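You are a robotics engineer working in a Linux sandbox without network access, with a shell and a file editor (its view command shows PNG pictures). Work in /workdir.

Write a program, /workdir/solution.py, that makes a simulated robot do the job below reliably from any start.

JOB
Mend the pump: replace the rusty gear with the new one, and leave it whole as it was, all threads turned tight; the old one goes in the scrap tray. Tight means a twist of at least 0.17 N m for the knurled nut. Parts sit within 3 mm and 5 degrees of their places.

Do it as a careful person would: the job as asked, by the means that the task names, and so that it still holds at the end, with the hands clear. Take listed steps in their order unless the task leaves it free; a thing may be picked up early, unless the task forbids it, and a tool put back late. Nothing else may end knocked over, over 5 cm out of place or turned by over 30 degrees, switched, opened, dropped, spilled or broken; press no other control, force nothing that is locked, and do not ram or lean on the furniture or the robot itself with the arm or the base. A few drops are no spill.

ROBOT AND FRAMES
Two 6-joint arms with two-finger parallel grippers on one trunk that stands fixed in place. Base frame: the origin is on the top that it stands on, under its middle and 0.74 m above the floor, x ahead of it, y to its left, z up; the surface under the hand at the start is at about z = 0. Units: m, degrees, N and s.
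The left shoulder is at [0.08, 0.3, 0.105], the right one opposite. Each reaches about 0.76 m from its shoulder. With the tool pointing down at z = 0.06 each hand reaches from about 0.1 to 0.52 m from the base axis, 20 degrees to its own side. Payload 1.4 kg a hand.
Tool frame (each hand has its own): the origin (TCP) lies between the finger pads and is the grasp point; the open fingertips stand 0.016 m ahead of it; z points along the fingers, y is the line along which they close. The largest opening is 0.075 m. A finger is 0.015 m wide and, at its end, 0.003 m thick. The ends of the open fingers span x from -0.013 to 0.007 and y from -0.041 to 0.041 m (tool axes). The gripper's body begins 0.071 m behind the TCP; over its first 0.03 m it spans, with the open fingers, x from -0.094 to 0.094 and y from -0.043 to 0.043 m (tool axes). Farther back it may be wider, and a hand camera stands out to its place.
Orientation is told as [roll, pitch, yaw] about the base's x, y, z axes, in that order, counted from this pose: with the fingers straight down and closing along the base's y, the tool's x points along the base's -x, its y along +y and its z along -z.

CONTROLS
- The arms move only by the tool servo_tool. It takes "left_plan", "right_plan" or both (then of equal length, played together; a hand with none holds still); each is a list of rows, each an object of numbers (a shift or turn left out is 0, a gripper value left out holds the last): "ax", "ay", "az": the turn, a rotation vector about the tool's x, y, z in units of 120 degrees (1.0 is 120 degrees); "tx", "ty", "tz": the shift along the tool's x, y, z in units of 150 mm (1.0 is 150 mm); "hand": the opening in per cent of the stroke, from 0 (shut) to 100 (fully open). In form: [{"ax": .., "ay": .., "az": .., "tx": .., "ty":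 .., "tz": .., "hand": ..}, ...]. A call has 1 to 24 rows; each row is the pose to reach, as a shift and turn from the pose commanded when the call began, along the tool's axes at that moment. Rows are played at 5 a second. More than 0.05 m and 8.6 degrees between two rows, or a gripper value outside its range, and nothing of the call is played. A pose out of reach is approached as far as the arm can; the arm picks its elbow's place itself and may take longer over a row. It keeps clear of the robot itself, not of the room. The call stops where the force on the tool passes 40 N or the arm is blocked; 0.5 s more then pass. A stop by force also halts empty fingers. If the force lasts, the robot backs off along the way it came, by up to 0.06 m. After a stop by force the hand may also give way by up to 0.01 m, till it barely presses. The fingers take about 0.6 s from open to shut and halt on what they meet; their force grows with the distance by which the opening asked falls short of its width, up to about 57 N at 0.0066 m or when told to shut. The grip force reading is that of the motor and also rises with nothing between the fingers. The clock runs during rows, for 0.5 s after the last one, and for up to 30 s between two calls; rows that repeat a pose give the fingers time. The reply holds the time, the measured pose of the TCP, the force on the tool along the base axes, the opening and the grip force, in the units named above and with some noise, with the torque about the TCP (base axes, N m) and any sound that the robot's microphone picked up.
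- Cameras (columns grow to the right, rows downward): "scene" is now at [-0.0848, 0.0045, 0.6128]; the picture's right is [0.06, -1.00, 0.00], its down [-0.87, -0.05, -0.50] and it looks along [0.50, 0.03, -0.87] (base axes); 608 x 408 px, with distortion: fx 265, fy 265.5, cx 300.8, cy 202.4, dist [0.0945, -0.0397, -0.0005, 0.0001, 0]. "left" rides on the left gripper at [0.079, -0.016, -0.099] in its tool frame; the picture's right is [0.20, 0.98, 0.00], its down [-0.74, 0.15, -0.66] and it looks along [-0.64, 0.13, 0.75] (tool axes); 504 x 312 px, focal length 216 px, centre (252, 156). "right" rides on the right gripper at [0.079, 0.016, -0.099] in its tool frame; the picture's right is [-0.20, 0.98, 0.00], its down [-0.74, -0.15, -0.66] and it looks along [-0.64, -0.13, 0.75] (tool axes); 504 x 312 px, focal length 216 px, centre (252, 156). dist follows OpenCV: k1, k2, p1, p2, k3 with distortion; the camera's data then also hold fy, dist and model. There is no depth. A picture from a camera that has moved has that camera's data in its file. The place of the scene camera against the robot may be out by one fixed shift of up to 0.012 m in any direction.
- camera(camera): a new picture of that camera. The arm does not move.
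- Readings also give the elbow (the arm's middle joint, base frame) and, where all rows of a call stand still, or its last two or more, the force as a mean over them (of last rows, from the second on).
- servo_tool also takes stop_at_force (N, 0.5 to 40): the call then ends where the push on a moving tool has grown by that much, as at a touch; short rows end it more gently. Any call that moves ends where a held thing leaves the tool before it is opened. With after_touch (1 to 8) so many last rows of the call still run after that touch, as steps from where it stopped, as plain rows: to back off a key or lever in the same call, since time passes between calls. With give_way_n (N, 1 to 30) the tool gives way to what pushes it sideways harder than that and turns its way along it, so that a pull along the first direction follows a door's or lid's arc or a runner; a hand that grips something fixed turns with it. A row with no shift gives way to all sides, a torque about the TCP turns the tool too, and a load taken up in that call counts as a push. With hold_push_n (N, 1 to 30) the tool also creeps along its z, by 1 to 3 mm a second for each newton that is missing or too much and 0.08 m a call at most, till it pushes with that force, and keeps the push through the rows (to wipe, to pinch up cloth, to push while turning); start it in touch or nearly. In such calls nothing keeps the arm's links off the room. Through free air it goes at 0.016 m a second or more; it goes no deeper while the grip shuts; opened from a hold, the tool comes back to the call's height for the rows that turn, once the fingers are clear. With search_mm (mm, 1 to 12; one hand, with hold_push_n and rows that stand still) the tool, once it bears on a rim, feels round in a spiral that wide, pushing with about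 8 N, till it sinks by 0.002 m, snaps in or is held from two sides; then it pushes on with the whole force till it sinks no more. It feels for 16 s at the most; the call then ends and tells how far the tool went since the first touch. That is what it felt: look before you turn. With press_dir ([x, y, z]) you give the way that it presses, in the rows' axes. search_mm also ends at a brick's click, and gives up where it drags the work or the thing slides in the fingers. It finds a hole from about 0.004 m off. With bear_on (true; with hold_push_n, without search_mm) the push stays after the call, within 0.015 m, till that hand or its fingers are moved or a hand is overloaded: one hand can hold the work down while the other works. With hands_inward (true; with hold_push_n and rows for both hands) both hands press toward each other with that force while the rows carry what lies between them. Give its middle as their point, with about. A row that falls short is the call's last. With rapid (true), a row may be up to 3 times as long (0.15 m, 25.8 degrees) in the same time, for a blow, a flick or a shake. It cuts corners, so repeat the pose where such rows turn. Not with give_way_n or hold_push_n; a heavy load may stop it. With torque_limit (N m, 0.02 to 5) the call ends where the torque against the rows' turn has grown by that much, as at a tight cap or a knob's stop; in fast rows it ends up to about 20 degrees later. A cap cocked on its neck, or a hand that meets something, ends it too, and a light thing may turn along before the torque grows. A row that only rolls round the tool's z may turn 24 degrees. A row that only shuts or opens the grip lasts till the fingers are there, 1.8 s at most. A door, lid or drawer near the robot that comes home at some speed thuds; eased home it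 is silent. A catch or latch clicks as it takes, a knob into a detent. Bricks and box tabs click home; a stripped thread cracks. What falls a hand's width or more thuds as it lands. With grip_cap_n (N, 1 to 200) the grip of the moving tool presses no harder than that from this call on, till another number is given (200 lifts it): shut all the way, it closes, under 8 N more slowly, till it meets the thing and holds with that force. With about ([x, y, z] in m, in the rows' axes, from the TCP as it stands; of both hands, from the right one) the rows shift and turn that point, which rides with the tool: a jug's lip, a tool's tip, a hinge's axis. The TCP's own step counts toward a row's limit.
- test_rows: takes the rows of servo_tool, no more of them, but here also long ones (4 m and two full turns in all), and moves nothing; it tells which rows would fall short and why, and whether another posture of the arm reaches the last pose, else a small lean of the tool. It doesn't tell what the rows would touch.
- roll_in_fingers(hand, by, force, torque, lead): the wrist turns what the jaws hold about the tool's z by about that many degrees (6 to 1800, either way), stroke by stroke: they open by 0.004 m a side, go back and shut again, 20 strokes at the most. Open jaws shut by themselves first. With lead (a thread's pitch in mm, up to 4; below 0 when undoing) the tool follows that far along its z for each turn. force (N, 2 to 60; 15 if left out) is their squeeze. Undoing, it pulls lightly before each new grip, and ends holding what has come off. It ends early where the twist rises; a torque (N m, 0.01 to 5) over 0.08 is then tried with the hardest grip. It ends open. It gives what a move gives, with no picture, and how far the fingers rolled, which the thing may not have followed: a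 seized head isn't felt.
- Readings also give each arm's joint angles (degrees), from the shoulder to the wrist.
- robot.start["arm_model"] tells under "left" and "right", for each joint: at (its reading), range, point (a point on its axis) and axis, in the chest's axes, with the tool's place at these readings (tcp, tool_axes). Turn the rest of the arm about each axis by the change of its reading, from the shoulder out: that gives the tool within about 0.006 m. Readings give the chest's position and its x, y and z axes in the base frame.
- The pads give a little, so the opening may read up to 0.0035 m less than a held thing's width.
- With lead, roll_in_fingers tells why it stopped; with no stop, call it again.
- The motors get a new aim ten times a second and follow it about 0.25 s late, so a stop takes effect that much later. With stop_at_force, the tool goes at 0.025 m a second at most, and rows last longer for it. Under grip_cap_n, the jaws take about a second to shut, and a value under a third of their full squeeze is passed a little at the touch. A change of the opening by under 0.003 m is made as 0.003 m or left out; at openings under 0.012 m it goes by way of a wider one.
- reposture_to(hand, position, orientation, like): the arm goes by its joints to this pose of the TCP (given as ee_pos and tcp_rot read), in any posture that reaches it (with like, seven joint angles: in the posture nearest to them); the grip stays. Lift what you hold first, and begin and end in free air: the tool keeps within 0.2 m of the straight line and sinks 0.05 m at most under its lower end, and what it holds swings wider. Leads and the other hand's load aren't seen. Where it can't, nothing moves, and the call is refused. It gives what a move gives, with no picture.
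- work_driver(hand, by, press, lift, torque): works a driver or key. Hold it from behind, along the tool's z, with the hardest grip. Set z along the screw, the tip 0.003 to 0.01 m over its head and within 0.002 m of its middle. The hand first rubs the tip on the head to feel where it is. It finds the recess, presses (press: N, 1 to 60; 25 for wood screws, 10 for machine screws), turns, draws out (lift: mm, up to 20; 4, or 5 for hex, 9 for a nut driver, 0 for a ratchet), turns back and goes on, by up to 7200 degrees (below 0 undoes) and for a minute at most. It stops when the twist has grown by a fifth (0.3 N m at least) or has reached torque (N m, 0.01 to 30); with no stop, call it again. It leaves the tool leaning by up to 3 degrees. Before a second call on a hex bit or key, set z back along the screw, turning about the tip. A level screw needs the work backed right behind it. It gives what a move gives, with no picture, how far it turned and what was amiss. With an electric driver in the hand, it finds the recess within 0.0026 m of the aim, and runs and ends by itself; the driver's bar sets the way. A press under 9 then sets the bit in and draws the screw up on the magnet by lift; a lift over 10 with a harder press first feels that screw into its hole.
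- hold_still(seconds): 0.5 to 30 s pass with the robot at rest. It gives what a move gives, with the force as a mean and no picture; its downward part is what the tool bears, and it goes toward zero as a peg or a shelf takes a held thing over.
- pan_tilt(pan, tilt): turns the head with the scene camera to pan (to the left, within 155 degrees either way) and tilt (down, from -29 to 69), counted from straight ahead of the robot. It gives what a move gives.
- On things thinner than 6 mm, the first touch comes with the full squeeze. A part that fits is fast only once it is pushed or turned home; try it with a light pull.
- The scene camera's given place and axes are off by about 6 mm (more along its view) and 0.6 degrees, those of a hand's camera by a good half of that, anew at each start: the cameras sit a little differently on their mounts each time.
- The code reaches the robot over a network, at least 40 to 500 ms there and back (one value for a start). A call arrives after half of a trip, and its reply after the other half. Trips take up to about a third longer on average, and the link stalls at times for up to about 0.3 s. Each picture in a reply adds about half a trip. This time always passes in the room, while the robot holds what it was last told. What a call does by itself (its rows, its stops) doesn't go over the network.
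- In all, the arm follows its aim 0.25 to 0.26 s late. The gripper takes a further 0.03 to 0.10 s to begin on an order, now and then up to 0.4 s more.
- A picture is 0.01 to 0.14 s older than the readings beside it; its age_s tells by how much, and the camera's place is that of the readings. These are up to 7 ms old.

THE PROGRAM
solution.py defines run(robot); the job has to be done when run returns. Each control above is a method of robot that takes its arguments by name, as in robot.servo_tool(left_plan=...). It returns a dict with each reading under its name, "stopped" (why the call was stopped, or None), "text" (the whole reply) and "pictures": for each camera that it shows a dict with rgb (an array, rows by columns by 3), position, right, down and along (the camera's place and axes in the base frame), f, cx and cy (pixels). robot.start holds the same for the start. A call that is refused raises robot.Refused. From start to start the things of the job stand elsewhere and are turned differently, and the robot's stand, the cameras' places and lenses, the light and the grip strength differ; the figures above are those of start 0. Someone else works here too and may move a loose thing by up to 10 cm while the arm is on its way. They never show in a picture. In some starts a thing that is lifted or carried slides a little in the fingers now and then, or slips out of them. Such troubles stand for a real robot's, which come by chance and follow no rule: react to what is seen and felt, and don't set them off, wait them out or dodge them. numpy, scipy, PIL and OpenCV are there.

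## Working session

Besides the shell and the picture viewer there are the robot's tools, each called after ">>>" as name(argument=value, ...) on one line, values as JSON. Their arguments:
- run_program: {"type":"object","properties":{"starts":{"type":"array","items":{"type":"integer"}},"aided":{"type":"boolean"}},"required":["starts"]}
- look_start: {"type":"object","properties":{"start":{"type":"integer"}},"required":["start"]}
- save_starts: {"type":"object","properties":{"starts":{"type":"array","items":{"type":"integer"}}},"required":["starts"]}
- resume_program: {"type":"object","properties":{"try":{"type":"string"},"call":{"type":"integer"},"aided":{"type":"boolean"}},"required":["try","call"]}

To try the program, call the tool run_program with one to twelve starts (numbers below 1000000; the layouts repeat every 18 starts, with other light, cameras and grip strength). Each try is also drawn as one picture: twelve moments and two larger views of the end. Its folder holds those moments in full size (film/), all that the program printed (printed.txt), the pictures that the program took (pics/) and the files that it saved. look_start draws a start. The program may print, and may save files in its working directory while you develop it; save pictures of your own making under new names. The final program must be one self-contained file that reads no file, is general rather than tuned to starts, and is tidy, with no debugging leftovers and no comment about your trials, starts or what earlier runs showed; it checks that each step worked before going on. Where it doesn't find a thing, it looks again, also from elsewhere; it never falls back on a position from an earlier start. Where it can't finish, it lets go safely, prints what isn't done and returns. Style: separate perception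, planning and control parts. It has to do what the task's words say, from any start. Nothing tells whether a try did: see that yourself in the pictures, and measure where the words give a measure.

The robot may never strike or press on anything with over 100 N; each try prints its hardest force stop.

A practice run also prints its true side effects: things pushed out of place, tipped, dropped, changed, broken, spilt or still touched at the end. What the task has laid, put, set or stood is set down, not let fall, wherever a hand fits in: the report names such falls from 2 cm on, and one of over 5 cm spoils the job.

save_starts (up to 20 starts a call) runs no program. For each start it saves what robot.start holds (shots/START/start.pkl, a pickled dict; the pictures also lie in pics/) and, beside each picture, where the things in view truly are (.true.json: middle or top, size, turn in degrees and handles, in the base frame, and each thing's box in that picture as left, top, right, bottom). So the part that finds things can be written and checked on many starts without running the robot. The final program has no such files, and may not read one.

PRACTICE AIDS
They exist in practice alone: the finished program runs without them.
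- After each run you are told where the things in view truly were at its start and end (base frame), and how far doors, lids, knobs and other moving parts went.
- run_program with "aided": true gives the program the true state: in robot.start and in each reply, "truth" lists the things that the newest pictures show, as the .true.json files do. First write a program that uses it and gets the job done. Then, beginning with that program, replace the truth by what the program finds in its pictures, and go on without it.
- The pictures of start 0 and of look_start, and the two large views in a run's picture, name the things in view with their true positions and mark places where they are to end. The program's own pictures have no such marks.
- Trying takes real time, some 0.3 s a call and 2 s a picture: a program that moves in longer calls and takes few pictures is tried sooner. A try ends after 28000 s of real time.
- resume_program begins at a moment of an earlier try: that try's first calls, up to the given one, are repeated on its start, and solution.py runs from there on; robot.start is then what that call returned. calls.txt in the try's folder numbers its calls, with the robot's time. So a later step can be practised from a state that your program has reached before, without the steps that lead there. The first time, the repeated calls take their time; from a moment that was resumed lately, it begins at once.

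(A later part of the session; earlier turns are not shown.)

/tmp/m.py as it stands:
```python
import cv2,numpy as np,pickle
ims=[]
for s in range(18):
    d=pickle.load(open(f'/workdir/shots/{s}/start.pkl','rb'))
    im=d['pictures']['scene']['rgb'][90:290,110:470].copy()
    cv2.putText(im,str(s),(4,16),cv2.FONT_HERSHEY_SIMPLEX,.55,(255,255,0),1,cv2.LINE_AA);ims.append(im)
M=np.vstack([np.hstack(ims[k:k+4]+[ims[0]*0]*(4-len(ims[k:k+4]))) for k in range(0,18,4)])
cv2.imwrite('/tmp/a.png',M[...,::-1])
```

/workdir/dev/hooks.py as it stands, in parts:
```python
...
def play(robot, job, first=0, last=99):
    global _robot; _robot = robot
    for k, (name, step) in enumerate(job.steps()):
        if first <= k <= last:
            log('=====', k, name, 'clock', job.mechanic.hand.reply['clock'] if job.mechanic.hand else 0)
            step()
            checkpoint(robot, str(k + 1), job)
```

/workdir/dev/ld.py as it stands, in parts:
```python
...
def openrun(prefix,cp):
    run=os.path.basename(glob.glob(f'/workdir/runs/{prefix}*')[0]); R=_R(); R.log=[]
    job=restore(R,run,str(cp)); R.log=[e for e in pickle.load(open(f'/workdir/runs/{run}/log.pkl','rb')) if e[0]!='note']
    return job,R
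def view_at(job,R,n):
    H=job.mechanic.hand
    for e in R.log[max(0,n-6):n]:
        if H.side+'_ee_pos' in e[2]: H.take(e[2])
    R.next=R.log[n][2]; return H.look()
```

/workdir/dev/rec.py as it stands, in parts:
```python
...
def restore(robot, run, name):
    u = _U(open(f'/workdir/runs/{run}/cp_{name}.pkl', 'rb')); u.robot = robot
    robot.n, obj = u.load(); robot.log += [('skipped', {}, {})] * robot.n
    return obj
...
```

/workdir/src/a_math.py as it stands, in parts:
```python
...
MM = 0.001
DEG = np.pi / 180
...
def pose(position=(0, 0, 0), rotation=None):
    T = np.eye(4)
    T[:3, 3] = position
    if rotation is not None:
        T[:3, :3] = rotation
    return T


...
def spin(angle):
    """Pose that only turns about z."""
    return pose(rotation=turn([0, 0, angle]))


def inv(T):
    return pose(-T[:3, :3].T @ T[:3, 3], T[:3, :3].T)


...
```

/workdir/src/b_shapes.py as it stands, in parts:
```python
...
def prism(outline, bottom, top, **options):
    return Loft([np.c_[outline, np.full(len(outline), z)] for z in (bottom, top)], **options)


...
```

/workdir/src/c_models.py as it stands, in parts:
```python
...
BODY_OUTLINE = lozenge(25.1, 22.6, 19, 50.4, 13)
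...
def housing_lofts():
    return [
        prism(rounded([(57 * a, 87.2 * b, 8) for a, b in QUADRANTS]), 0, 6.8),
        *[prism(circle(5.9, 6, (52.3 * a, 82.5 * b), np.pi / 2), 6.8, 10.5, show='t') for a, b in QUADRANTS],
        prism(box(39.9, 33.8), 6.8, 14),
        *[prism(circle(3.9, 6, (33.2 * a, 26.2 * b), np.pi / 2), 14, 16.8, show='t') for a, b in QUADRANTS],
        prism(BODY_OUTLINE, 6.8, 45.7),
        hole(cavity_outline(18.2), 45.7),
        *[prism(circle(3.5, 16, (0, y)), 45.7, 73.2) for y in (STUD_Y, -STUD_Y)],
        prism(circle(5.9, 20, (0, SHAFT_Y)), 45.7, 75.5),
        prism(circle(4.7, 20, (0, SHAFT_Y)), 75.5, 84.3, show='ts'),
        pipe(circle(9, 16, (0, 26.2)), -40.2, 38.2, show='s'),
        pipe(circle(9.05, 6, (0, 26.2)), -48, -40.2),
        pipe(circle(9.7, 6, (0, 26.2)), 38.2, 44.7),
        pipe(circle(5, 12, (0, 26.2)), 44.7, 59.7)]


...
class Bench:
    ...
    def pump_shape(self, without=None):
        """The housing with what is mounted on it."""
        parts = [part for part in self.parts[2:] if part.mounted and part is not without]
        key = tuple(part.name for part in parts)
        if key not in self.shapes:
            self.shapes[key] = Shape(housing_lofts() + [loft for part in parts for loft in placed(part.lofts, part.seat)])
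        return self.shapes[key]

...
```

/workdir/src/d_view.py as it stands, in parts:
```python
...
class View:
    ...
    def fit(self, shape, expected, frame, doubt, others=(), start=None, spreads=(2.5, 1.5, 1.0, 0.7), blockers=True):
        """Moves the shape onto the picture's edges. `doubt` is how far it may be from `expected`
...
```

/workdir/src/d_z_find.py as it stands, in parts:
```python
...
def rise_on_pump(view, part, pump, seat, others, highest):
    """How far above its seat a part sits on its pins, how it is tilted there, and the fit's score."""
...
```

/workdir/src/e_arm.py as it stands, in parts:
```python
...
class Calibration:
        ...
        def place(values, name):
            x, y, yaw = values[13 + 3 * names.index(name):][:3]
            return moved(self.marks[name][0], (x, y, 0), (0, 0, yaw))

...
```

```bash
cd /workdir && cat src/h_skills.py src/i_job.py
```

```text
# ======================================================================================
# Control: the skills of the job
# ======================================================================================

class Slipped(Trouble):
    """The held part has left the fingers."""


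GOOD_FIT = 0.33         # the least score at which a shape counts as seen
HOVER = 21 * MM         # from a grip back to where the fingertips are clear of the part
PITCH = 1.25 * MM       # of the studs' thread
TIGHT = 0.4             # N m; the job asks for 0.17, and the reading is off by up to 0.1


class Mechanic:
    def __init__(self, robot):
        self.robot, self.bench = robot, Bench()
        self.hand = self.planner = self.idle = None
        self.pump_mean = None           # the pump's pose over all sightings; bench.pump.place is that of the latest
        self.held = None                # the part in the hand
        self.hold = self.grasp = None   # its pose in the tool frame: as last seen, and as it was taken

    # ---- getting to know the bench

    def head_views(self, first=None):
        """Pictures of the head's camera, from one direction after the other."""
        if first is not None:
            yield View(first)
        for pan, tilt in ((0, 58), (28, 55), (-28, 55)):
            self.robot.pan_tilt(pan=pan, tilt=tilt)
            yield View(self.robot.camera(camera='scene')['pictures']['scene'])

    def survey(self):
        """Finds the pump and what stands round it, and picks the hand to work with."""
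        bench = self.bench
        bench.robot = [(robot_shape(self.robot.start, ('left', 'right')), np.eye(4))]
        for view in self.head_views(self.robot.start['pictures']['scene']):
            if bench.leaflet.place is None:
                bench.leaflet.place = find_leaflet(view)
            for thing in (bench.pump, bench.tray, bench.rest):
                found = discover(view, thing, bench.bodies(), count=3) if thing.place is None else []
                if found and found[0][1] > GOOD_FIT:
                    thing.place = level(found[0][0], 0.0)
                    log('survey', thing.name, found[0][1], thing.place[:2, 3] / MM, yaw_of(thing.place) / DEG)  #dev
            if all(thing.place is not None for thing in (bench.pump, bench.tray, bench.rest)):
                break
        if bench.pump.place is None:
            raise Trouble('the pump is not to be seen')
        self.gear_hints = list(colour_hints(view, bench.new_gear, bench.bodies(), 5))
        sides = ('left', 'right') if bench.pump.place[1, 3] > 0 else ('right', 'left')
        self.hand, self.idle = (Hand(self.robot, side) for side in sides)
        self.planner = Planner(self.hand, bench)
        y = FOOT_Y[self.idle.side]
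        self.idle.go(pointing_down([0.25, 1.45 * y, 0.125], np.sign(y) * 35 * DEG), 0.15, ease=True)
        bench.robot = [(robot_shape(self.idle.reply, sides[1:]), np.eye(4))]

    def calibrate(self):
        """Looks at the pump from several sides to learn where the hand and its camera truly are."""
        hand, pump = self.hand, self.bench.pump
        rough, sightings = pump.place, 0
        bearing = hand.chain.bearing(rough[:3, 3])
        for back, height, turned in ((0.02, 0.14, 20), (0.02, 0.13, -60), (0, 0.122, 85), (0.09, 0.11, 0), (0, 0.122, -15),
                                     (0.04, 0.13, 50), (0.04, 0.13, -40)):
            tool = pointing_down(pump.place[:3, 3] + UP * height, bearing + turned * DEG) @ pose([back, 0, 0])
            self.travel(tool, STROKE)
            view, shape = hand.look(), self.bench.pump_shape()
            T, score = fit_afresh(view, shape, pump.place)
            if not sightings:
                other, better = fit_afresh(view, shape, pump.place @ spin(np.pi))
                if better > score:
                    T, score, rough = other, better, rough @ spin(np.pi)
            log('calibrate', score, mmdeg(gap(pump.place, view.place @ T)))  #dev
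            if score > 0.45:
                pump.place = hand.calibration.add('pump', rough, (0.01, 0.01, 2 * DEG), hand.angles, hand.slack, T)
                sightings += 1
                log('   cal', hand.calibration.values[:7] / DEG, pump.place[:2, 3] / MM, yaw_of(pump.place) / DEG)  #dev
            if sightings == 5:
                break
        if sightings < 3:
            raise Trouble("the hand's camera does not make out the pump")
        self.pump_mean = pump.place

    # ---- looking

    def look(self):
        """A picture of the hand's camera; it also tells how the held part sits in the fingers."""
        view = self.hand.look()
        if self.held:
            hold, score = fit_in_hand(view, self.held, self.grasp)
            if score > GOOD_FIT:
                self.hold = hold
                if np.abs(gap(self.grasp, hold) / np.r_[[2 * MM] * 3, [3 * DEG] * 3]).max() > 1:
                    self.grasp = hold
            view.blockers.append((self.held.shape, view.tool @ self.hold))
            check_held(self, view)  #dev
        return view

    def sight_pump(self):
        view, shape = self.look(), self.bench.pump_shape()
        T, score = view.fit(shape, inv(view.place) @ self.pump_mean, view.tool, np.r_[[1.5 * MM] * 3, [0.4 * DEG] * 3])
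        if score < 0.42:
            T, score = max((T, score), fit_afresh(view, shape, self.pump_mean), key=lambda fit: fit[1])
        log('   pump', score, mmdeg(gap(self.pump_mean, view.place @ T)))  #dev
        if score < GOOD_FIT:
            raise Trouble('the pump is not where it was')
        self.bench.pump.place = view.place @ T
        return view

    def rise(self, part, highest=16 * MM):
        """How far above its seat a part sits in the pump and its tilt; None if it is not there."""
        view, bench = self.sight_pump(), self.bench
        rise, tilt, score = rise_on_pump(view, part, bench.pump.place, part.seat,
                                         [(bench.pump_shape(part), bench.pump.place)], highest)
        log('   rise', part.name, rise / MM, tilt / DEG, score, truth_of(self, part))  #dev
        return (rise, tilt) if score > GOOD_FIT else None

    def spot(self, thing, view=None):
        """Looks for a loose thing in one picture, first where it was. True if it is there."""
        view, bodies = view or self.look(), self.bench.bodies(thing)
        place, score = None, 0.0
        if thing.place is not None:
            turns = (0,) if not thing.period else (-0.33, 0, 0.33) if thing.period < 90 * DEG else (0,)
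            guesses = [thing.place @ spin(share * thing.period) for share in turns]
            place, score = locate(view, thing, guesses, bodies, 18 * MM)
        if score < GOOD_FIT + 0.07:
            bodies = [body for body in bodies if body[0] is not self.bench.rest.shape]
            place, score = max([(place, score)] + discover(view, thing, bodies), key=lambda fit: fit[1])
        log('   spot', thing.name, score, None if place is None else np.r_[place[:3, 3] / MM, yaw_of(place) / DEG],  #dev
            None if place is None or thing.place is None else mmdeg(gap(thing.place, place)), truth_of(self, thing))  #dev
        if score > GOOD_FIT:
            thing.place = level(place)
        return score > GOOD_FIT

    def seek(self, thing, hints=()):
        """Finds a loose thing: where it was, where it may be, and then all over the bench."""
        for point in self.search_points(thing, hints):
            viewpoint = self.planner.viewpoint(np.r_[point, 0])
            if viewpoint is not None:
                self.travel(viewpoint, None if self.held else STROKE)
                if self.spot(thing):
                    return
        thing.place = None
        raise Trouble(f'the {thing.name} is not to be found')

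    def search_points(self, thing, hints):
        last = [] if thing.place is None else [thing.place[:2, 3]]
        yield from [*last, *hints]
        robot = (robot_shape(self.hand.reply, ('left', 'right')), np.eye(4))
        view = next(self.head_views())
        yield from colour_hints(view, thing, self.bench.bodies(thing) + [robot], 3)
        centre = (last or hints or [self.bench.pump.place[:2, 3]])[0]
        points = GRID[35:-40:35, 45:-20:40].reshape(-1, 2)
        yield from points[np.argsort(np.linalg.norm(points - centre, axis=1))]

    # ---- moving, taking and setting down

    def check_hold(self):
        if self.held and self.hand.opening < 0.55 * self.held.width:
            log('SLIPPED', self.held.name, self.hand.opening, brief(self.hand.reply))  #dev
            raise Slipped(f'the {self.held.name} slipped from the fingers')

    def move(self, target, speed=0.05, free=True, ease=False):
        whole = self.hand.go(target, speed, free, ease)
        self.check_hold()
        return whole

    def travel(self, target, opening=None):
        """Goes over everything to a pose in free air."""
        hand, load = self.hand, [(self.held.shape, self.hold)] if self.held else []
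        path = self.planner.route(target, load, hand.opening if opening is None else opening)
        whole = hand.follow(path, None if opening is None else {min(2, len(path) - 1): opening}, rapid=not load)
        self.check_hold()
        if not whole:
            self.move(moved(hand.pose, UP * 0.02), ease=True)
            hand.find_aim()
            raise Trouble('the hand was stopped on its way')
        hand.find_aim()
        log('travelled', len(path), 'rows', mmdeg(gap(hand.pose, target)))  #dev

    def close_on(self, part, place):
        """Shuts the fingers on a part that stands at this pose."""
        hand = self.hand
        hand.grip(0)
        log('closed on', part.name, hand.opening / MM, hand.reply[hand.side + '_finger_force'])  #dev
        if not -5.5 * MM < hand.opening - part.width < 2 * MM:
            hand.grip(part.snug if part.mounted else part.opening)
            self.move(backed(hand.pose, HOVER), ease=True)
            raise Trouble(f'the fingers missed the {part.name}')
        hold = inv(hand.pose) @ place
        hold[1, 3] -= apply(hold, part.grip)[1]
        self.held, self.hold, self.grasp = part, hold, hold

    def let_go(self, back=HOVER):
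        """Opens the fingers and draws them back. Returns where the part was left."""
        hand, part = self.hand, self.held
        hand.relax()
        place = hand.pose @ self.hold
        self.held = None
        hand.grip(part.snug if part.mounted else part.opening)
        self.move(backed(hand.pose, back), ease=True)
        return place

    def pick_up(self, part, for_pump):
        """Takes a loose part from where it stands; for the pump, in a grip that it can be put in with."""
        hand, planner = self.hand, self.planner
        for _ in range(4):
            grips = planner.grips(part)
            first = next(grips, None)
            if first is None:
                raise Trouble(f'the hand cannot get at the {part.name}')
            suited = (grip for grip in itertools.chain([first], grips) if self.suits_pump(part, inv(grip)))
            grip = next(suited, first) if for_pump else first
            tool = part.place @ grip
            self.travel(backed(tool, HOVER + 0.025), part.opening)
            if not self.spot(part):
                self.seek(part)
            elif norm((part.place @ pose(part.grip) - tool @ inv(grip) @ pose(part.grip))[:3, 3]) < 15 * MM and (
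                    part.is_round or norm(gap(tool, part.place @ grip)[3:]) < 10 * DEG):
                break
        else:
            raise Trouble(f'the {part.name} does not stay put')

        def target():
            return pose(apply(part.place, grip[:3, 3]), tool[:3, :3]) if part.is_round else part.place @ grip

        self.move(backed(target(), HOVER - 3 * MM))
        if not self.spot(part) or norm((target() - tool)[:3, 3]) > 20 * MM:
            raise Trouble(f'the {part.name} has moved')
        hand.settle(backed(target(), HOVER - 6 * MM), 1.2 * MM, 2)
        self.move(target(), 0.03, free=False)
        log('at grip', mmdeg(gap(hand.pose, target())))  #dev
        self.close_on(part, part.place)
        part.place = None
        self.move(moved(hand.pose, UP * 0.012), 0.03, ease=True)

    def suits_pump(self, part, hold):
        return tilt_of(TOOL_DOWN @ hold[:3, :3]) < 5 * DEG and next(self.planner.seatings(part, hold), None) is not None

    def fetch(self, part):
        """Ends with the part in the hand, held so that it can be put into the pump."""
        for _ in range(4):
            if self.held is not part:
                if part.place is None:
                    self.seek(part)
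                self.pick_up(part, for_pump=True)
            self.look()
            if self.suits_pump(part, self.hold):
                return
            self.park(part)
        raise Trouble(f'no grip of the {part.name} suits the pump')

    def lower(self, tool, beyond=14 * MM):
        """Goes down to a pose, and so far beyond it, until something bears the load. Returns the height over the pose."""
        hand = self.hand
        height = (hand.pose - tool)[2, 3]
        while height > -beyond:
            height = max(height - 14 * MM, -3.5 * MM) if height > 0 else height - 4 * MM
            self.move(moved(tool, UP * height), 0.025, free=False)
            if (hand.pose - tool)[2, 3] > height + 3 * MM:
                break
        log('lowered', mmdeg(gap(tool, hand.pose)), hand.force, height / MM)  #dev
        return (hand.pose - tool)[2, 3]

    def park(self, part):
        """Sets the held part down on the rest or on the bench."""
        bench = self.bench
        for _ in range(4):
            place = self.planner.parking(part, self.hold)
            self.travel(moved(place @ inv(self.hold), UP * 0.03))
            view = self.look()
            if place[2, 3] > 0:
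                before = bench.rest.place
                if not self.spot(bench.rest, view):
                    bench.rest.place = None
                    continue
                if norm((bench.rest.place - before)[:3, 3]) > 25 * MM:
                    continue
                place = self.planner.parking(part, self.hold)
            if self.lower(place @ inv(self.hold)) < 8 * MM:
                tips = lowest([(self.hand.shape, self.hand.pose)])
                left = self.let_go(HOVER + 5 * MM)
                part.place = level(left, left[2, 3] if place[2, 3] > 0 else min(tips, left[2, 3]))
                self.spot(part)
                return
            self.move(moved(self.hand.pose, UP * 0.025), ease=True)
            view = self.look()
            for other in bench.loose_things(part)[1:]:
                self.spot(other, view)
        raise Trouble(f'the {part.name} cannot be set down')

    def scrap(self, part):
        """Sets the held part down in the tray."""
        tray = self.bench.tray
        self.seek(tray)
        for _ in range(3):
            before, tool = tray.place, self.planner.into_tray(part, self.hold)
            self.travel(moved(tool, UP * 0.045))
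            if not self.spot(tray):
                self.seek(tray)
            elif norm((tray.place - before)[:3, 3]) < 12 * MM:
                break
        self.lower(moved(tool, (tray.place - before)[:3, 3]), 20 * MM)
        part.place = self.let_go(HOVER + 15 * MM)

    # ---- at the pump

    def reach_into_pump(self, grip, opening):
        """Brings the open fingers to a pose that is given in the pump's frame."""
        pump = self.bench.pump
        self.travel(backed(pump.place @ grip, HOVER + 6 * MM), opening)
        self.sight_pump()
        self.move(backed(pump.place @ grip, HOVER - 4 * MM), ease=True)
        self.move(pump.place @ grip, 0.03)
        self.hand.settle(pump.place @ grip, 1.0 * MM, 2)

    def height_in_pump(self):
        return (inv(self.bench.pump.place) @ self.hand.pose @ self.hold)[2, 3]

    def draw_out(self, part, pull):
        """Draws the held part straight up out of the pump; the motors aim up to `pull` beyond where it sticks."""
        hand, up = self.hand, self.bench.pump.place[:3, 2]
        start, first = hand.pose, self.height_in_pump()
        lift = 0.0
        while self.height_in_pump() < part.mouth + 2 * MM:
            lift += 12 * MM if lift < 20 * MM or self.height_in_pump() - first > lift - 6 * MM else 7 * MM
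            if lift - (self.height_in_pump() - first) > pull:
                self.move(start, free=False)
                self.let_go()
                raise Trouble(f'the {part.name} does not come out')
            self.move(moved(start, up * lift), 0.025, free=False, ease=True)
            log('drawn', lift / MM, (self.height_in_pump() - first) / MM, hand.force, brief(hand.reply))  #dev
        part.mounted, part.place = False, None

    def take_out(self, part):
        grip = self.planner.mounted_grip(part)
        self.reach_into_pump(grip, part.snug)
        self.close_on(part, self.bench.pump.place @ part.seat)
        self.draw_out(part, 65 * MM if part is self.bench.sprocket else 25 * MM)

    def put_in(self, part, seat, depth):
        """Threads the held part onto its pins, down to `depth` over its seat."""
        hand, pump = self.hand, self.bench.pump

        def tool(height, aside=(0, 0, 0)):
            return pump.place @ moved(seat, (*aside[:2], height - seat[2, 3]), UP * aside[2]) @ inv(self.hold)

        height, bottom = part.mouth, seat[2, 3] + depth
        self.travel(tool(height + 16 * MM))
        self.sight_pump()
        for aside in np.array([(0, 0, 0)] * 3 + [(1, 0, 0.5), (-1, 0, -0.5), (0, 1, -0.5), (0, -1, 0.5), (0, 0, 0),
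                                                 (0, 2, 0), (0, -2, 0), (2, 0, 0), (-2, 0, 0)]) * (MM, MM, DEG):
            self.move(tool(height + 5 * MM, aside), 0.03, ease=True)
            self.sight_pump()
            hand.settle(tool(height + 3 * MM, aside), point=self.hold[:3, 3])
            goal = height + 3 * MM
            while self.height_in_pump() < goal + 3 * MM and goal > bottom - 3 * MM:
                goal = max(goal - 9 * MM, bottom - 4 * MM)
                self.move(tool(goal, aside), 0.015, free=False)
                log('   down', goal / MM, mmdeg(gap(seat, inv(pump.place) @ hand.pose @ self.hold)), hand.force, brief(hand.reply))  #dev
            height = self.height_in_pump()
            if height < bottom + 2.2 * MM:
                return
            self.sight_pump()
            log('blocked', mmdeg(gap(seat, inv(pump.place) @ hand.pose @ self.hold)))  #dev
        self.draw_out(part, 25 * MM)
        raise Trouble(f'the {part.name} does not go in')

    def confirm_seated(self, part):
        found = self.rise(part)
        if found is None or found[0] > 1.6 * MM or found[1] > 3 * DEG:
            raise Trouble(f'the {part.name} is not on its seat')

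    def install(self, part):
        self.fetch(part)
        seat = next(self.planner.seatings(part, self.hold))
        self.put_in(part, seat, 0)
        part.seat, part.mounted = seat, True
        self.let_go()
        self.confirm_seated(part)

    def click_on(self, part):
        hand = self.hand
        self.fetch(part)
        seat = next(self.planner.seatings(part, self.hold))
        self.put_in(part, seat, 3 * MM)
        part.mounted = True
        home = self.bench.pump.place @ seat @ inv(self.hold)
        for push in np.arange(8, 60, 7) * MM:
            self.move(moved(home, -UP * push), 0.02, free=False)
            log('   push', push / MM, mmdeg(gap(home, hand.pose)), hand.force, brief(hand.reply))  #dev
            if 'click' in hand.reply['text'] or hand.reply['stopped']:
                break
        self.move(home, free=False)
        self.move(moved(home, UP * 6 * MM), 0.02, free=False)
        log('   pull', mmdeg(gap(home, hand.pose)), hand.force, brief(hand.reply))  #dev
        self.let_go()
        self.confirm_seated(part)

    # ---- the nuts

    def arc(self, centre, first, last, low, high):
        """Joint angles along a turn of the tool about a stud, from one heading and height to another."""
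        count = int(abs(last - first) / (22.6 * DEG)) + 1
        return [self.hand.motor_angles(centre @ pointing_down(UP * z, yaw))
                for yaw, z in zip(np.linspace(first, last, count + 1)[1:], np.linspace(low, high, count + 1)[1:])]

    def stud(self, nut):
        """The pose of the tool's place on a stud when its nut is down."""
        return self.bench.pump.place @ pose(apply(nut.seat, nut.grip))

    def regrip_and_turn(self, nut, rise, first, last, then=(), force=200):
        """One stroke: opens, swings back to the heading `first`, shuts and turns to `last`. Returns the nut's new rise."""
        hand, centre = self.hand, self.stud(nut)
        now = first + wrap(heading(inv(centre) @ hand.pose) - (first + last) / 2) + (last - first) / 2
        after = rise + PITCH * (last - first) / (360 * DEG)
        back = [hand.motor_angles(centre @ pointing_down(UP * rise, now))] * 2 + self.arc(centre, now, first, rise, rise)
        path = back + back[-1:] * 2 + self.arc(centre, first, last, rise, after)
        path += [hand.motor_angles(centre @ pointing_down(UP * (after + z), last)) for z in then]
        openings = {1: nut.snug, len(back) + 1: 0}
        if not hand.follow(path, openings, free=False, rapid=True, grip_cap_n=force):
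            raise Trouble(f'the hand was stopped at the {nut.name}')
        log('   stroke', first / DEG, last / DEG, after / MM, 'at', (inv(centre) @ hand.pose)[:3, 3] / MM, 'o', hand.opening / MM,  #dev
            'F', hand.force, 'M', hand.moment, 'lag', (hand.aim - hand.angles)[5] / DEG, hand.reply['clock'], brief(hand.reply))  #dev
        return after

    def unscrew(self, nut):
        """Ends with the nut off its stud, in the hand."""
        hand, pump = self.hand, self.bench.pump
        first, _ = self.planner.stroke(self.stud(nut), 0, 6 * MM)
        self.reach_into_pump(pointing_down(apply(nut.seat, nut.grip), first), nut.snug)
        rise = 0.0
        for stroke in range(40):
            first, last = self.planner.stroke(self.stud(nut), rise, rise + 1.5 * MM)
            rise = self.regrip_and_turn(nut, rise, first, last, (0, 6 * MM, 7 * MM))
            if (inv(self.stud(nut)) @ hand.pose)[2, 3] > rise + 4.5 * MM:
                self.held = nut
                self.hold = self.grasp = inv(pointing_down(nut.grip, last))
                self.draw_out(nut, 20 * MM)
                return
        raise Trouble(f'the {nut.name} does not come off')

    def screw_on(self, nut):
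        hand = self.hand
        self.fetch(nut)
        first, last = self.planner.stroke(self.stud(nut), 5 * MM, 9 * MM)
        seat = next(self.planner.seatings(nut, self.hold, last))
        self.put_in(nut, seat, 8.5 * MM)
        rise = self.height_in_pump() - nut.seat[2, 3]
        nut.mounted, self.held = True, None
        hand.follow(self.arc(self.stud(nut), last, first, rise - 3 * MM, rise - 4 * MM), free=False, rapid=True)
        log('   started', rise / MM, (inv(self.stud(nut)) @ hand.pose)[:3, 3] / MM, hand.moment, brief(hand.reply))  #dev
        for stroke in range(18):
            first, last = self.planner.stroke(self.stud(nut), max(rise, 0), max(rise, 0) + 1 * MM)
            rise = self.regrip_and_turn(nut, max(rise, 0), last, first, (0,), force=20)
            if abs(hand.moment[2]) > TIGHT:
                break
        hand.relax()
        hand.grip(nut.snug)
        self.move(backed(hand.pose, HOVER), ease=True)
        self.confirm_seated(nut)


# ======================================================================================
# The job
# ======================================================================================

class Job:
    def __init__(self, robot):
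        self.mechanic = Mechanic(robot)
        self.bench = self.mechanic.bench

    def steps(self):
        mechanic, bench = self.mechanic, self.bench
        return [('survey the bench', mechanic.survey),
                ('find the pump with the hand', mechanic.calibrate),
                ('find the new gear', lambda: mechanic.seek(bench.new_gear, mechanic.gear_hints)),
                *[(f'take off the {part.name}', partial(self.take_off, part))
                  for part in (bench.sprocket, *bench.nuts, bench.cover, bench.plate)],
                ('scrap the rusty gear', self.scrap_old_gear),
                *[(f'put in the {part.name}', partial(mechanic.install, part))
                  for part in (bench.new_gear, bench.plate, bench.cover)],
                *[(f'screw on the {nut.name}', partial(mechanic.screw_on, nut)) for nut in bench.nuts],
                ('click on the sprocket', partial(mechanic.click_on, bench.sprocket)),
                ('move clear', self.move_clear)]

    def take_off(self, part):
        mechanic = self.mechanic
        (mechanic.unscrew if part in self.bench.nuts else mechanic.take_out)(part)
        mechanic.park(part)

    def scrap_old_gear(self):
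        self.mechanic.take_out(self.bench.old_gear)
        self.mechanic.scrap(self.bench.old_gear)

    def move_clear(self):
        hand = self.mechanic.hand
        self.mechanic.travel(hand.pose_at(hand.chain.zero), STROKE)
```

```bash
cd /workdir && for f in dev/rec.py dev/hooks.py dev/build.sh dev/m.py dev/ld.py dev/vis.py dev/fake.py dev/show.py; do echo "#### $f"; cat $f; done; ls runs runs/018_start0 | head -60
```

```text
#### dev/rec.py

import pickle as _pickle, builtins as _b
_robot = None
_out = open('log.txt', 'w')
def log(*a):
    _b.print(_robot.n if _robot else '', *[np.round(x, 2) if isinstance(x, (np.ndarray, float, np.floating)) else x for x in a], file=_out); _out.flush()
np.set_printoptions(suppress=True, linewidth=200)
class _Rec:
    def __init__(s, robot):
        s._r = robot; s.start = robot.start; s.Refused = robot.Refused; s.log = [('start', {}, robot.start)]; s.n = 0
    def __getattr__(s, name):
        f = getattr(s._r, name)
        def g(**kw):
            r = f(**kw); s.n += 1; s.log.append((name, kw, r)); return r
        return g
    def note(s, **kw): s.log.append(('note', kw, {}))
    def save(s): _pickle.dump(s.log, open('log.pkl', 'wb'))
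def mmdeg(g): return np.r_[g[:3] / MM, g[3:] / DEG]
def brief(r):
    keep = [l for l in r['text'].split('\n') if not l.startswith(('left_', 'right_', 'chest', 'head', 'clock', 'left joints allow', 'right joints allow'))]
    return ' | '.join(keep) + (' STOPPED:' + str(r['stopped']) if r['stopped'] else '')
def run(robot):
    rec = _Rec(robot)
    try: main(rec)
    finally: rec.save()
class _P(_pickle.Pickler):
    def persistent_id(s, o):
        if isinstance(o, _Rec): return 'robot'
        if isinstance(o, type) and globals().get(o.__name__) is o and o.__module__ == __name__: return 'class ' + o.__name__
class _U(_pickle.Unpickler):
    def persistent_load(s, p): return s.robot if p == 'robot' else globals()[p[6:]]
def checkpoint(robot, name, obj):
    log('CHECKPOINT', name, 'call', robot.n)
    with open(f'cp_{name}.pkl', 'wb') as f: _P(f).dump((robot.n, obj))
def restore(robot, run, name):
    u = _U(open(f'/workdir/runs/{run}/cp_{name}.pkl', 'rb')); u.robot = robot
    robot.n, obj = u.load(); robot.log += [('skipped', {}, {})] * robot.n
    return obj
def catch_up(robot, hands, run, upto):
    old = [e for e in _pickle.load(open(f'/workdir/runs/{run}/log.pkl', 'rb')) if e[0] != 'note']
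    for name, kw, r in old[robot.n + 1:upto + 1]:
        robot.log.append((name, kw, r))
        for H in hands:
            if name == 'servo_tool' and H.side + '_plan' in kw:
                w = kw[H.side + '_plan'][-1]
                step = pose(np.array([w['tx'], w['ty'], w['tz']]) * .15, turn(np.array([w['ax'], w['ay'], w['az']]) * 120 * DEG))
                H.aim = H.chain.inverse(H.chain.forward(H.aim) @ step, np.array(r[H.side + '_joint angles'])[JOINTS] * DEG)
            if H.side + '_ee_pos' in r: H.take(r)
    robot.n = upto
#### dev/hooks.py
def _last_truth(robot):
    for e in reversed(robot.log):
        if e[0] == 'camera': return e[2].get('truth') or []
    return []
_NAMES = {'rusty gear': 'rusty gear', 'new gear': 'new gear', 'wear plate': 'wear plate', 'cover': 'cover', 'first nut': 'nut', 'second nut': 'nut', 'sprocket': 'sprocket', 'scrap tray': 'scrap tray', 'ribbed rest': 'rest'}
def truth_of(M, thing):
    return 'T:' + ' '.join(f"({t['centre'][0]*1e3:.0f},{t['centre'][1]*1e3:.0f},{t['foot_top_z'][0]*1e3:.0f} y{t['yaw']:.0f} t{t['tilt']})" for t in _last_truth(M.robot) if _NAMES.get(thing.name, '?') in t['name'] and 'centre' in t)
def check_held(M, view):
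    T = inv(M.bench.pump.place) @ M.hand.pose @ M.hold
    log('   held at', T[:3, 3] / MM, tilt_of(T) / DEG, 'hold', M.hold[:3, 3] / MM, truth_of(M, M.held))
def play(robot, job, first=0, last=99):
    global _robot; _robot = robot
    for k, (name, step) in enumerate(job.steps()):
        if first <= k <= last:
            log('=====', k, name, 'clock', job.mechanic.hand.reply['clock'] if job.mechanic.hand else 0)
            step()
            checkpoint(robot, str(k + 1), job)
#### dev/build.sh
#!/bin/bash
cd /workdir; cat src/*.py dev/rec.py dev/hooks.py "$@" > solution.py; python3 -c "import ast;ast.parse(open('solution.py').read())"
#### dev/m.py
def main(robot):
    play(robot, restore(robot, '017_start0', '5'), 5, 11)
#### dev/ld.py
import os,sys,glob,pickle
_cwd=os.getcwd(); os.chdir('/tmp')
__name__='__ld__'
exec(compile(open('/workdir/solution.py').read(),'solution','exec'))
os.chdir(_cwd)
_src=open('/workdir/dev/vis.py').read(); exec(_src[_src.index('def draw'):_src.index('def read_pose')])
def log(*a): print(*[np.round(x, 2) if isinstance(x, (np.ndarray, float, np.floating)) else x for x in a])
class _R:
    Refused=Exception
    def camera(s,camera): return s.next
def openrun(prefix,cp):
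    run=os.path.basename(glob.glob(f'/workdir/runs/{prefix}*')[0]); R=_R(); R.log=[]
    job=restore(R,run,str(cp)); R.log=[e for e in pickle.load(open(f'/workdir/runs/{run}/log.pkl','rb')) if e[0]!='note']
    return job,R
def view_at(job,R,n):
    H=job.mechanic.hand
    for e in R.log[max(0,n-6):n]:
        if H.side+'_ee_pos' in e[2]: H.take(e[2])
    R.next=R.log[n][2]; return H.look()
#### dev/vis.py
import sys; sys.path.insert(0,'/workdir/dev')
import glob, pickle
for _f in sorted(glob.glob('/workdir/src/*.py')): exec(compile(open(_f).read(),_f,'exec'))
from util import load
np.set_printoptions(suppress=True,precision=4,linewidth=170)
def draw(view, bodies, s=3, crop=None, rot=True, blockers=True, label=None, g=.7):
    im=cv2.resize(((view.rgb/255.)**g*255).astype('u1'),None,fx=s,fy=s,interpolation=cv2.INTER_CUBIC)
    cols=[(0,255,0),(255,0,255),(255,255,0),(0,255,255),(255,80,80),(255,255,255)]
    for k,(sh,T) in enumerate(bodies):
        idx=view.visible(sh,T,[b for j,b in enumerate(bodies) if j!=k],blockers)
        for u,v in (view.project(apply(T,sh.points[idx]))+.5)*s-.5:
            u,v=int(round(u)),int(round(v)); im[v:v+(2 if s>3 else 1),u:u+2]=cols[k%6]
    if rot: im=im[::-1,::-1]
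    if crop is not None:
        x0,y0,x1,y1=[int(c*s) for c in crop]; im=im[y0:y1,x0:x1]
    im=np.ascontiguousarray(im)
    if label: cv2.putText(im,label,(4,14),cv2.FONT_HERSHEY_SIMPLEX,.45,(255,255,0),1,cv2.LINE_AA)
    return im
def tile(ims, cols, out='/tmp/a.png'):
    H=max(i.shape[0] for i in ims);W=max(i.shape[1] for i in ims);rows=-(-len(ims)//cols)
    M=np.zeros((rows*H,cols*W,3),'u1')
    for k,i in enumerate(ims): M[k//cols*H:k//cols*H+i.shape[0],k%cols*W:k%cols*W+i.shape[1]]=i
    cv2.imwrite(out,M[...,::-1])
def read_pose(r,side):
    return pose(r[side+'_ee_pos'],Rotation.from_euler('xyz',r[side+'_tcp_rot'],degrees=True).as_matrix()@TOOL_DOWN)
#### dev/fake.py
"""Offline smoke test: an ideal arm, no pictures."""
import os; os.chdir('/tmp')
exec(open('/workdir/solution.py').read())
import pickle,time
class Fake:
    class Refused(Exception): pass
    def __init__(s,n):
        s.start=pickle.load(open(f'/workdir/shots/{n}/start.pkl','rb')); s.r=dict(s.start); s.C={k:Chain(s.start,k) for k in ('left','right')}
        s.q={k:np.array(s.start[k+'_joint angles'])[JOINTS]*DEG for k in s.C}; s.log=[]; s.n=0
    def servo_tool(s,**kw):
        side='left' if 'left_plan' in kw else 'right'; C=s.C[side]; T0=C.forward(s.q[side]); r=dict(s.r)
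        for w in kw[side+'_plan']:
            T=T0@pose(np.array([w['tx'],w['ty'],w['tz']])*.15,turn(np.array([w['ax'],w['ay'],w['az']])*120*DEG)); s.q[side]=C.inverse(T,s.q[side])
            if 'hand' in w: r[side+'_opening']=w['hand']*.00075
        a=np.zeros(7); a[JOINTS]=s.q[side]/DEG; r[side+'_joint angles']=a; r[side+'_ee_pos']=T[:3,3]; r[side+'_tcp_rot']=Rotation.from_matrix(T[:3,:3]@TOOL_DOWN).as_euler('xyz',degrees=True)
        r['stopped']=None; r['text']=''; s.r=r; return r
if __name__=='__main__':
  import json,sys
  for n in eval(sys.argv[1]):
    R=Fake(n); M=Mechanic(R); t=time.time(); M.survey(); B=M.bench; P=M.planner; H=M.hand
    d={t['name']:t for t in json.load(open(f'/workdir/shots/{n}/pics/000_scene.true.json'))['things'] if 'centre' in t}
    B.new_gear.place=pose(d['new gear']['centre'][:2]+[0]); B.pump.place=pose(d['pump cover']['centre'][:2]+[0]); out=[n]
    def tr(T,o=None):
        t=time.time(); load=[(M.held.shape,M.hold)] if M.held else []
        p=P.route(T,load,o or H.opening); H.follow(p,{0:o} if o else None); return f'{len(p)}r/{max(H.pose_at(q)[2,3] for q in p)*1e3:.0f}/{time.time()-t:.1f}s'
    out.append(tr(P.viewpoint(B.new_gear.place[:3,3])))
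    for part in (B.sprocket,*B.nuts,B.cover,B.plate,B.old_gear):
        if part in B.nuts:
            w=[P.stroke(M.stud(part),z,z+.0015) for z in (0,.004,.008)]; out.append(np.round(np.array(w)/DEG).tolist()); g=pointing_down(apply(part.seat,part.grip),w[-1][1])
        else: g=P.mounted_grip(part); out.append(round(heading(g)/DEG))
        out.append(tr(backed(B.pump.place@g,.027),part.opening)); M.held=part; M.hold=inv(g)@part.seat; part.mounted=False
        H.go(backed(B.pump.place@g,part.mouth-part.seat[2,3]+.004),ease=True)
        if part is B.old_gear:
            out.append(tr(P.viewpoint(B.tray.place[:3,3]))); T=P.into_tray(part,M.hold); out+=['tray lean',round(tilt_of(T[:3,:3]@TOOL_DOWN)/DEG),tr(moved(T,UP*.045))]
        else:
            pl=P.parking(part,M.hold); out+=[(pl[:2,3]*1e3).round().tolist(),round(yaw_of(pl)/DEG),tr(moved(pl@inv(M.hold),UP*.03))]; part.place=pl
        M.held=None; H.go(backed(H.pose,.02),ease=True)
    for part in (B.new_gear,B.plate,B.cover,*B.nuts,B.sprocket):
        gs=list(itertools.islice(P.grips(part),12)); ok=[g for g in gs if M.suits_pump(part,inv(g))]
        out+=[part.name,len(gs),len(ok),round(heading(part.place@gs[0])/DEG),round(tilt_of(gs[0][:3,:3]@TOOL_DOWN)/DEG)]
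        if ok: out.append(round(heading(next(P.seatings(part,inv(ok[0])))@ok[0])/DEG))
        part.place=None; part.mounted=True
    print(*out)
#### dev/show.py
import sys,glob,os,cv2,numpy as np
run=sys.argv[1]; nums=[int(x) for x in sys.argv[2].split(',')]; s=float(sys.argv[3]); crop=[int(x) for x in sys.argv[4].split(',')]; cols=int(sys.argv[5]) if len(sys.argv)>5 else 3
import pickle
log=[e for e in pickle.load(open(glob.glob(f'/workdir/runs/{run}*/log.pkl')[0],'rb')) if e[0]!='note']
ims=[]
for n in nums:
    pics=log[n][2]['pictures']; cam=log[n][1].get('camera','scene'); im=pics[cam]['rgb']
    if cam!='scene': im=im[::-1,::-1]
    im=im[crop[1]:crop[3],crop[0]:crop[2]]
    im=cv2.resize(((im/255.)**.7*255).astype('u1'),None,fx=s,fy=s,interpolation=cv2.INTER_CUBIC)
    cv2.putText(im,str(n),(4,16),cv2.FONT_HERSHEY_SIMPLEX,.55,(255,255,0),1,cv2.LINE_AA);ims.append(im)
H=max(i.shape[0] for i in ims);W=max(i.shape[1] for i in ims);rows=-(-len(ims)//cols)
M=np.zeros((rows*H,cols*W,3),'u1')
for k,i in enumerate(ims): M[k//cols*H:k//cols*H+i.shape[0],k%cols*W:k%cols*W+i.shape[1]]=i
cv2.imwrite('/tmp/a.png',M[...,::-1])
runs:
002_start2
003_start2
003_start6
004_start2
005_start2
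006_start2
007_start2
008_start2
009_start2
010_start2
011_start2
012_start2
013_start2
016_start0
017_start0
018_start0

runs/018_start0:
calls.txt
cp_6.pkl
cp_7.pkl
cp_8.pkl
cp_9.pkl
film
film.png
log.pkl
log.txt
pics
printed.txt
solution.py
```

```bash
cd /workdir && tail -45 runs/018_start0/log.txt | cut -c1-260; tail -5 runs/018_start0/calls.txt | cut -c1-200
```

```text
135    held at [ 66.14 238.8   40.45] 0.58 hold [-0.51  0.01 14.8 ] T:(407,387,42 y-90 t0)
135    spot ribbed rest 0.44 [372.84 382.61  -0.16  -0.39] [ 0.05 -0.37  0.96 -0.01  0.01  0.14] T:(370,385,0 y-90 t0)
138 lowered [-0.66 -0.91 -2.56 -0.04  0.32  0.25] [ 3.9 -0.8  8. ] -7.5
142    spot wear plate 0.78 [411.55 382.13  15.37  -0.11] [-0.41  0.39  0.23 -0.06 -0.01  0.01] T:(409,385,17 y-89 t0)
142 CHECKPOINT 8 call 142
142 ===== 8 scrap the rusty gear clock 300.3
143 travelled 17 rows [ 0.99  1.67 -0.5   0.35 -0.23 -0.03]
144    pump 0.62 [-0.18 -0.58  0.15 -0.27 -0.2   0.19]
146    settled [-0.63  0.3  -1.08  0.21  0.23 -0.25] 0
147 closed on rusty gear 10.8 56.7
148 drawn 12.0 9.21 [-0.6  0.2 -3.8] 
149 drawn 24.0 20.42 [ 0.1  1.7 -2.8] 
150 drawn 36.0 32.33 [ 0.1  0.1 -3.2] 
151 travelled 20 rows [ 1.1  -3.6  -1.5  -0.19  0.07 -0.21]
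152    in hand rusty gear 0.45 [-0.17  0.05  0.36 -0.02 -0.74  0.13] 0.47 [-1.3   0.14  1.54 -0.09 -1.8   0.31]
152    held at [  -7.67 -274.72   62.66] 16.4 hold [ 0.83  0.15 38.54] T:(330,-119,53 y-94 t15)
152    spot scrap tray 0.61 [ 359.14 -168.87    0.96   -0.28] [ 5.42 -1.89  0.96 -0.55 -0.22 -0.52] T:(360,-160,0 y-90 t0)
153 travelled 18 rows [-0.52 -2.74  4.97 -0.7  -0.24 -0.  ]
154    in hand rusty gear 0.53 [-0.03  0.1   0.32 -0.07 -0.55 -0.5 ] 0.54 [-0.67  0.21  1.   -0.15 -1.02 -0.53]
154    held at [  -7.67 -298.99   46.93] 10.73 hold [ 0.96  0.19 38.49] T:(332,-144,39 y-4 t10)
154    spot scrap tray 0.54 [ 359.42 -169.34    0.11   -0.03] [ 0.28 -0.47 -0.85 -0.   -0.25  0.25] T:(360,-160,0 y-90 t0)
157 lowered [-1.57  2.16  4.53  0.44  0.24  0.02] [ 4.9 -5.2  3. ] -1.13
160 CHECKPOINT 9 call 160
160 ===== 9 put in the new gear clock 331.1
161 travelled 13 rows [ 0.64 -1.49  0.73  1.08  0.34 -0.09]
162    spot new gear 0.43 [ 224.71 -102.22    1.82   10.09] [-0.94  0.44  1.35 -0.08 -0.05  0.84] T:(226,-95,0 y155 t0)
164    spot new gear 0.39 [ 224.38 -101.94    2.92   10.35] [-0.33  0.28  1.1  -0.08 -0.02  0.26] T:(226,-95,0 y155 t0)
165    settled [0.68 0.42 0.89 0.02 0.08 0.11] 1
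166 at grip [-0.06  1.54 -2.82  0.39  0.2   0.01]
167 closed on new gear 10.6 56.7
169    in hand new gear 0.42 [-0.2   0.27 -0.19 -0.22 -0.7   0.3 ] 0.45 [-0.08  0.22 -1.34 -0.3  -2.17  0.26]
169    held at [-114.8  -248.94   12.8 ] 0.78 hold [ 1.07  0.07 40.11] T:(227,-97,11 y155 t0)
170 travelled 23 rows [-1.94  0.84 -0.04  0.1  -0.06  0.02]
171    in hand new gear 0.38 [-0.23  0.27 -0.21 -0.16 -0.46  0.28] 0.39 [ 0.2   0.23 -1.46 -0.2  -1.35  0.11]
171    held at [  1.92 -15.92  62.05] 0.27 hold [ 1.04  0.07 40.09] T:(341,135,64 y-144 t0)
171    pump 0.63 [-0.19 -0.59  0.62 -0.33 -0.13  0.12]
173    in hand new gear 0.38 [-0.08  0.1  -0.19 -0.06 -0.27  0.5 ] 0.39 [ 0.4   0.07 -1.45 -0.09 -0.96  0.29]
173    held at [  0.16 -15.56  49.86] 0.07 hold [ 1.19 -0.09 40.12] T:(340,136,52 y-144 t1)
173    pump 0.61 [-0.2  -0.85  0.68 -0.38 -0.14  0.12]
173    settled [-0.17  0.33 -0.79 -0.05 -0.08 -0.  ] 0
174    down 40.0 [-0.07 -0.83 13.   -0.01  0.03 -0.04] [0.7 1.4 1.2] 
175    down 31.0 [ 0.74 -1.08  4.36 -0.02  0.06 -0.  ] [ 0.2 -0.1  0.7] 
176    down 22.0 [ 0.67  0.03 -2.83  0.02 -0.02  0.04] [ 1.6 -1.6  2.4] 
180    pump 0.63 [-0.6  -0.61  0.63 -0.28 -0.1  -0.03]
180    rise new gear -1.34 0.29 0.19 T:(340,136,26 y-143 t0)
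176 352.7 s servo_tool
177 353.6 s servo_tool
178 354.6 s servo_tool
179 356.0 s servo_tool
180 356.0 s camera
```

```bash
cd /workdir && python3 dev/show.py 018 172,176,180 3 130,40,380,260 3 2>&1 | tail -3; grep -n camera runs/018_start0/calls.txt | tail -8
```

```text
    pics=log[n][2]['pictures']; cam=log[n][1].get('camera','scene'); im=pics[cam]['rgb']
                                                                        ~~~~^^^^^
KeyError: 'scene'
152:152 318.0 s camera
154:154 323.1 s camera
162:162 334.6 s camera
164:164 336.1 s camera
169:169 341.1 s camera
171:171 346.9 s camera
173:173 348.2 s camera
180:180 356.0 s camera
```

```bash
cd /workdir && python3 dev/show.py 018 144,162,164,171,173,180 2.5 150,60,390,280 3
```

```text
(no output)
```

View /tmp/a.png

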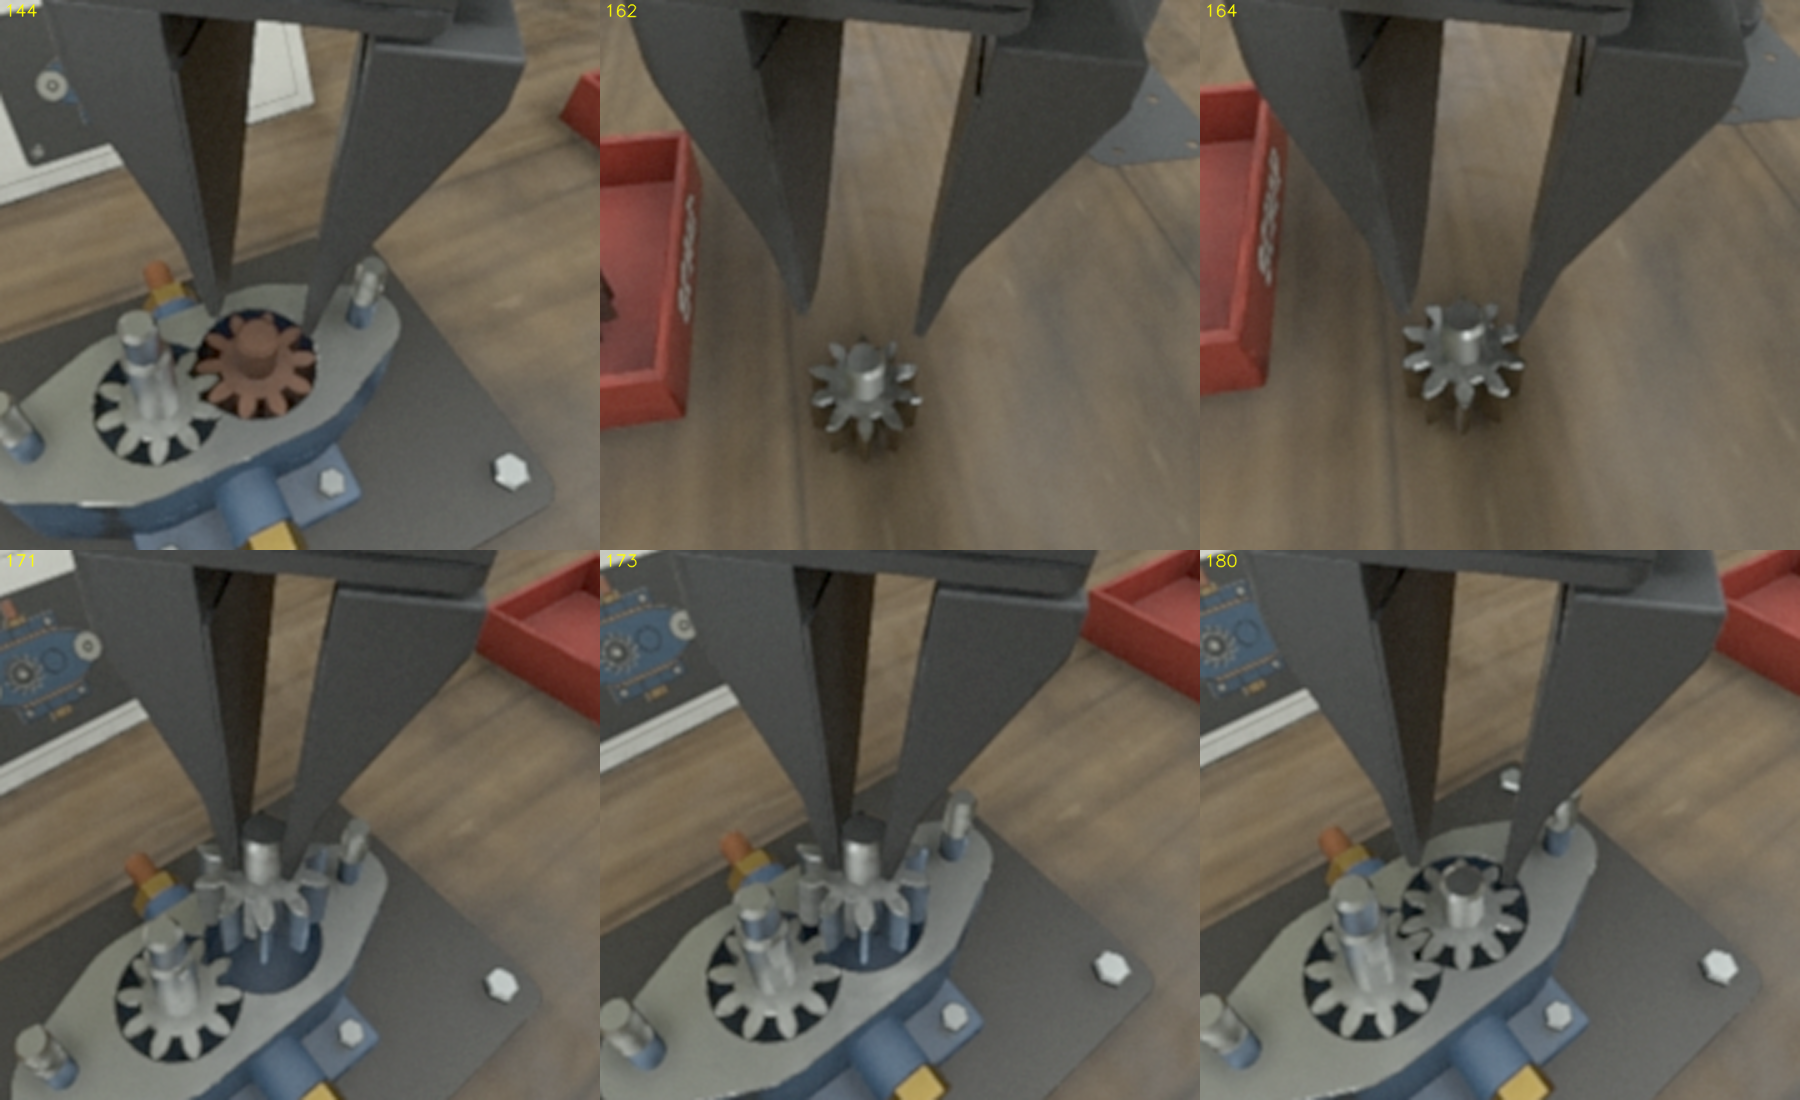

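```bash
cd /workdir && python3 - <<'E'
import re
p='src/c_models.py'; s=open(p).read()
s=s.replace("        prism(BODY_OUTLINE, 6.8, 45.7),\n","        prism(BODY_OUTLINE, 6.8, 45.7, hides=False),\n        prism(BODY_OUTLINE, 6.8, 44, show=''),\n")
open(p,'w').write(s)
E
dev/build.sh dev/m.py && python3 - <<'E'
exec(open('/workdir/dev/ld.py').read())
job,R=openrun('018',9); M=job.mechanic; B=M.bench; B.shapes={}
v=view_at(job,R,180)
T,sc=v.fit(B.pump_shape(),inv(v.place)@M.pump_mean,v.tool,np.r_[[1.5*MM]*3,[.4*DEG]*3]); print(sc)
P=v.place@T
print(rise_on_pump(v,B.new_gear,P,B.new_gear.seat,[(B.pump_shape(),P)],16*MM))
print(rise_on_pump(v,B.drive_gear,P,pose([0,.015,.026])@spin(18*DEG),[(B.pump_shape(),P)],3*MM))
E
```

```text
0.6266907718249578
(np.float64(-0.0015099277775040554), np.float64(0.01185395087154782), 0.49032927338851645)
(np.float64(-0.001008226744327656), np.float64(0.006495072376209336), 0.638105930384691)
```

```bash
cd /workdir && cat > dev/m.py <<'E'
def main(robot):
    job = restore(robot, '018_start0', '9'); job.bench.shapes = {}
    play(robot, job, 9, 12)
E
dev/build.sh dev/m.py
```

```text
(no output)
```

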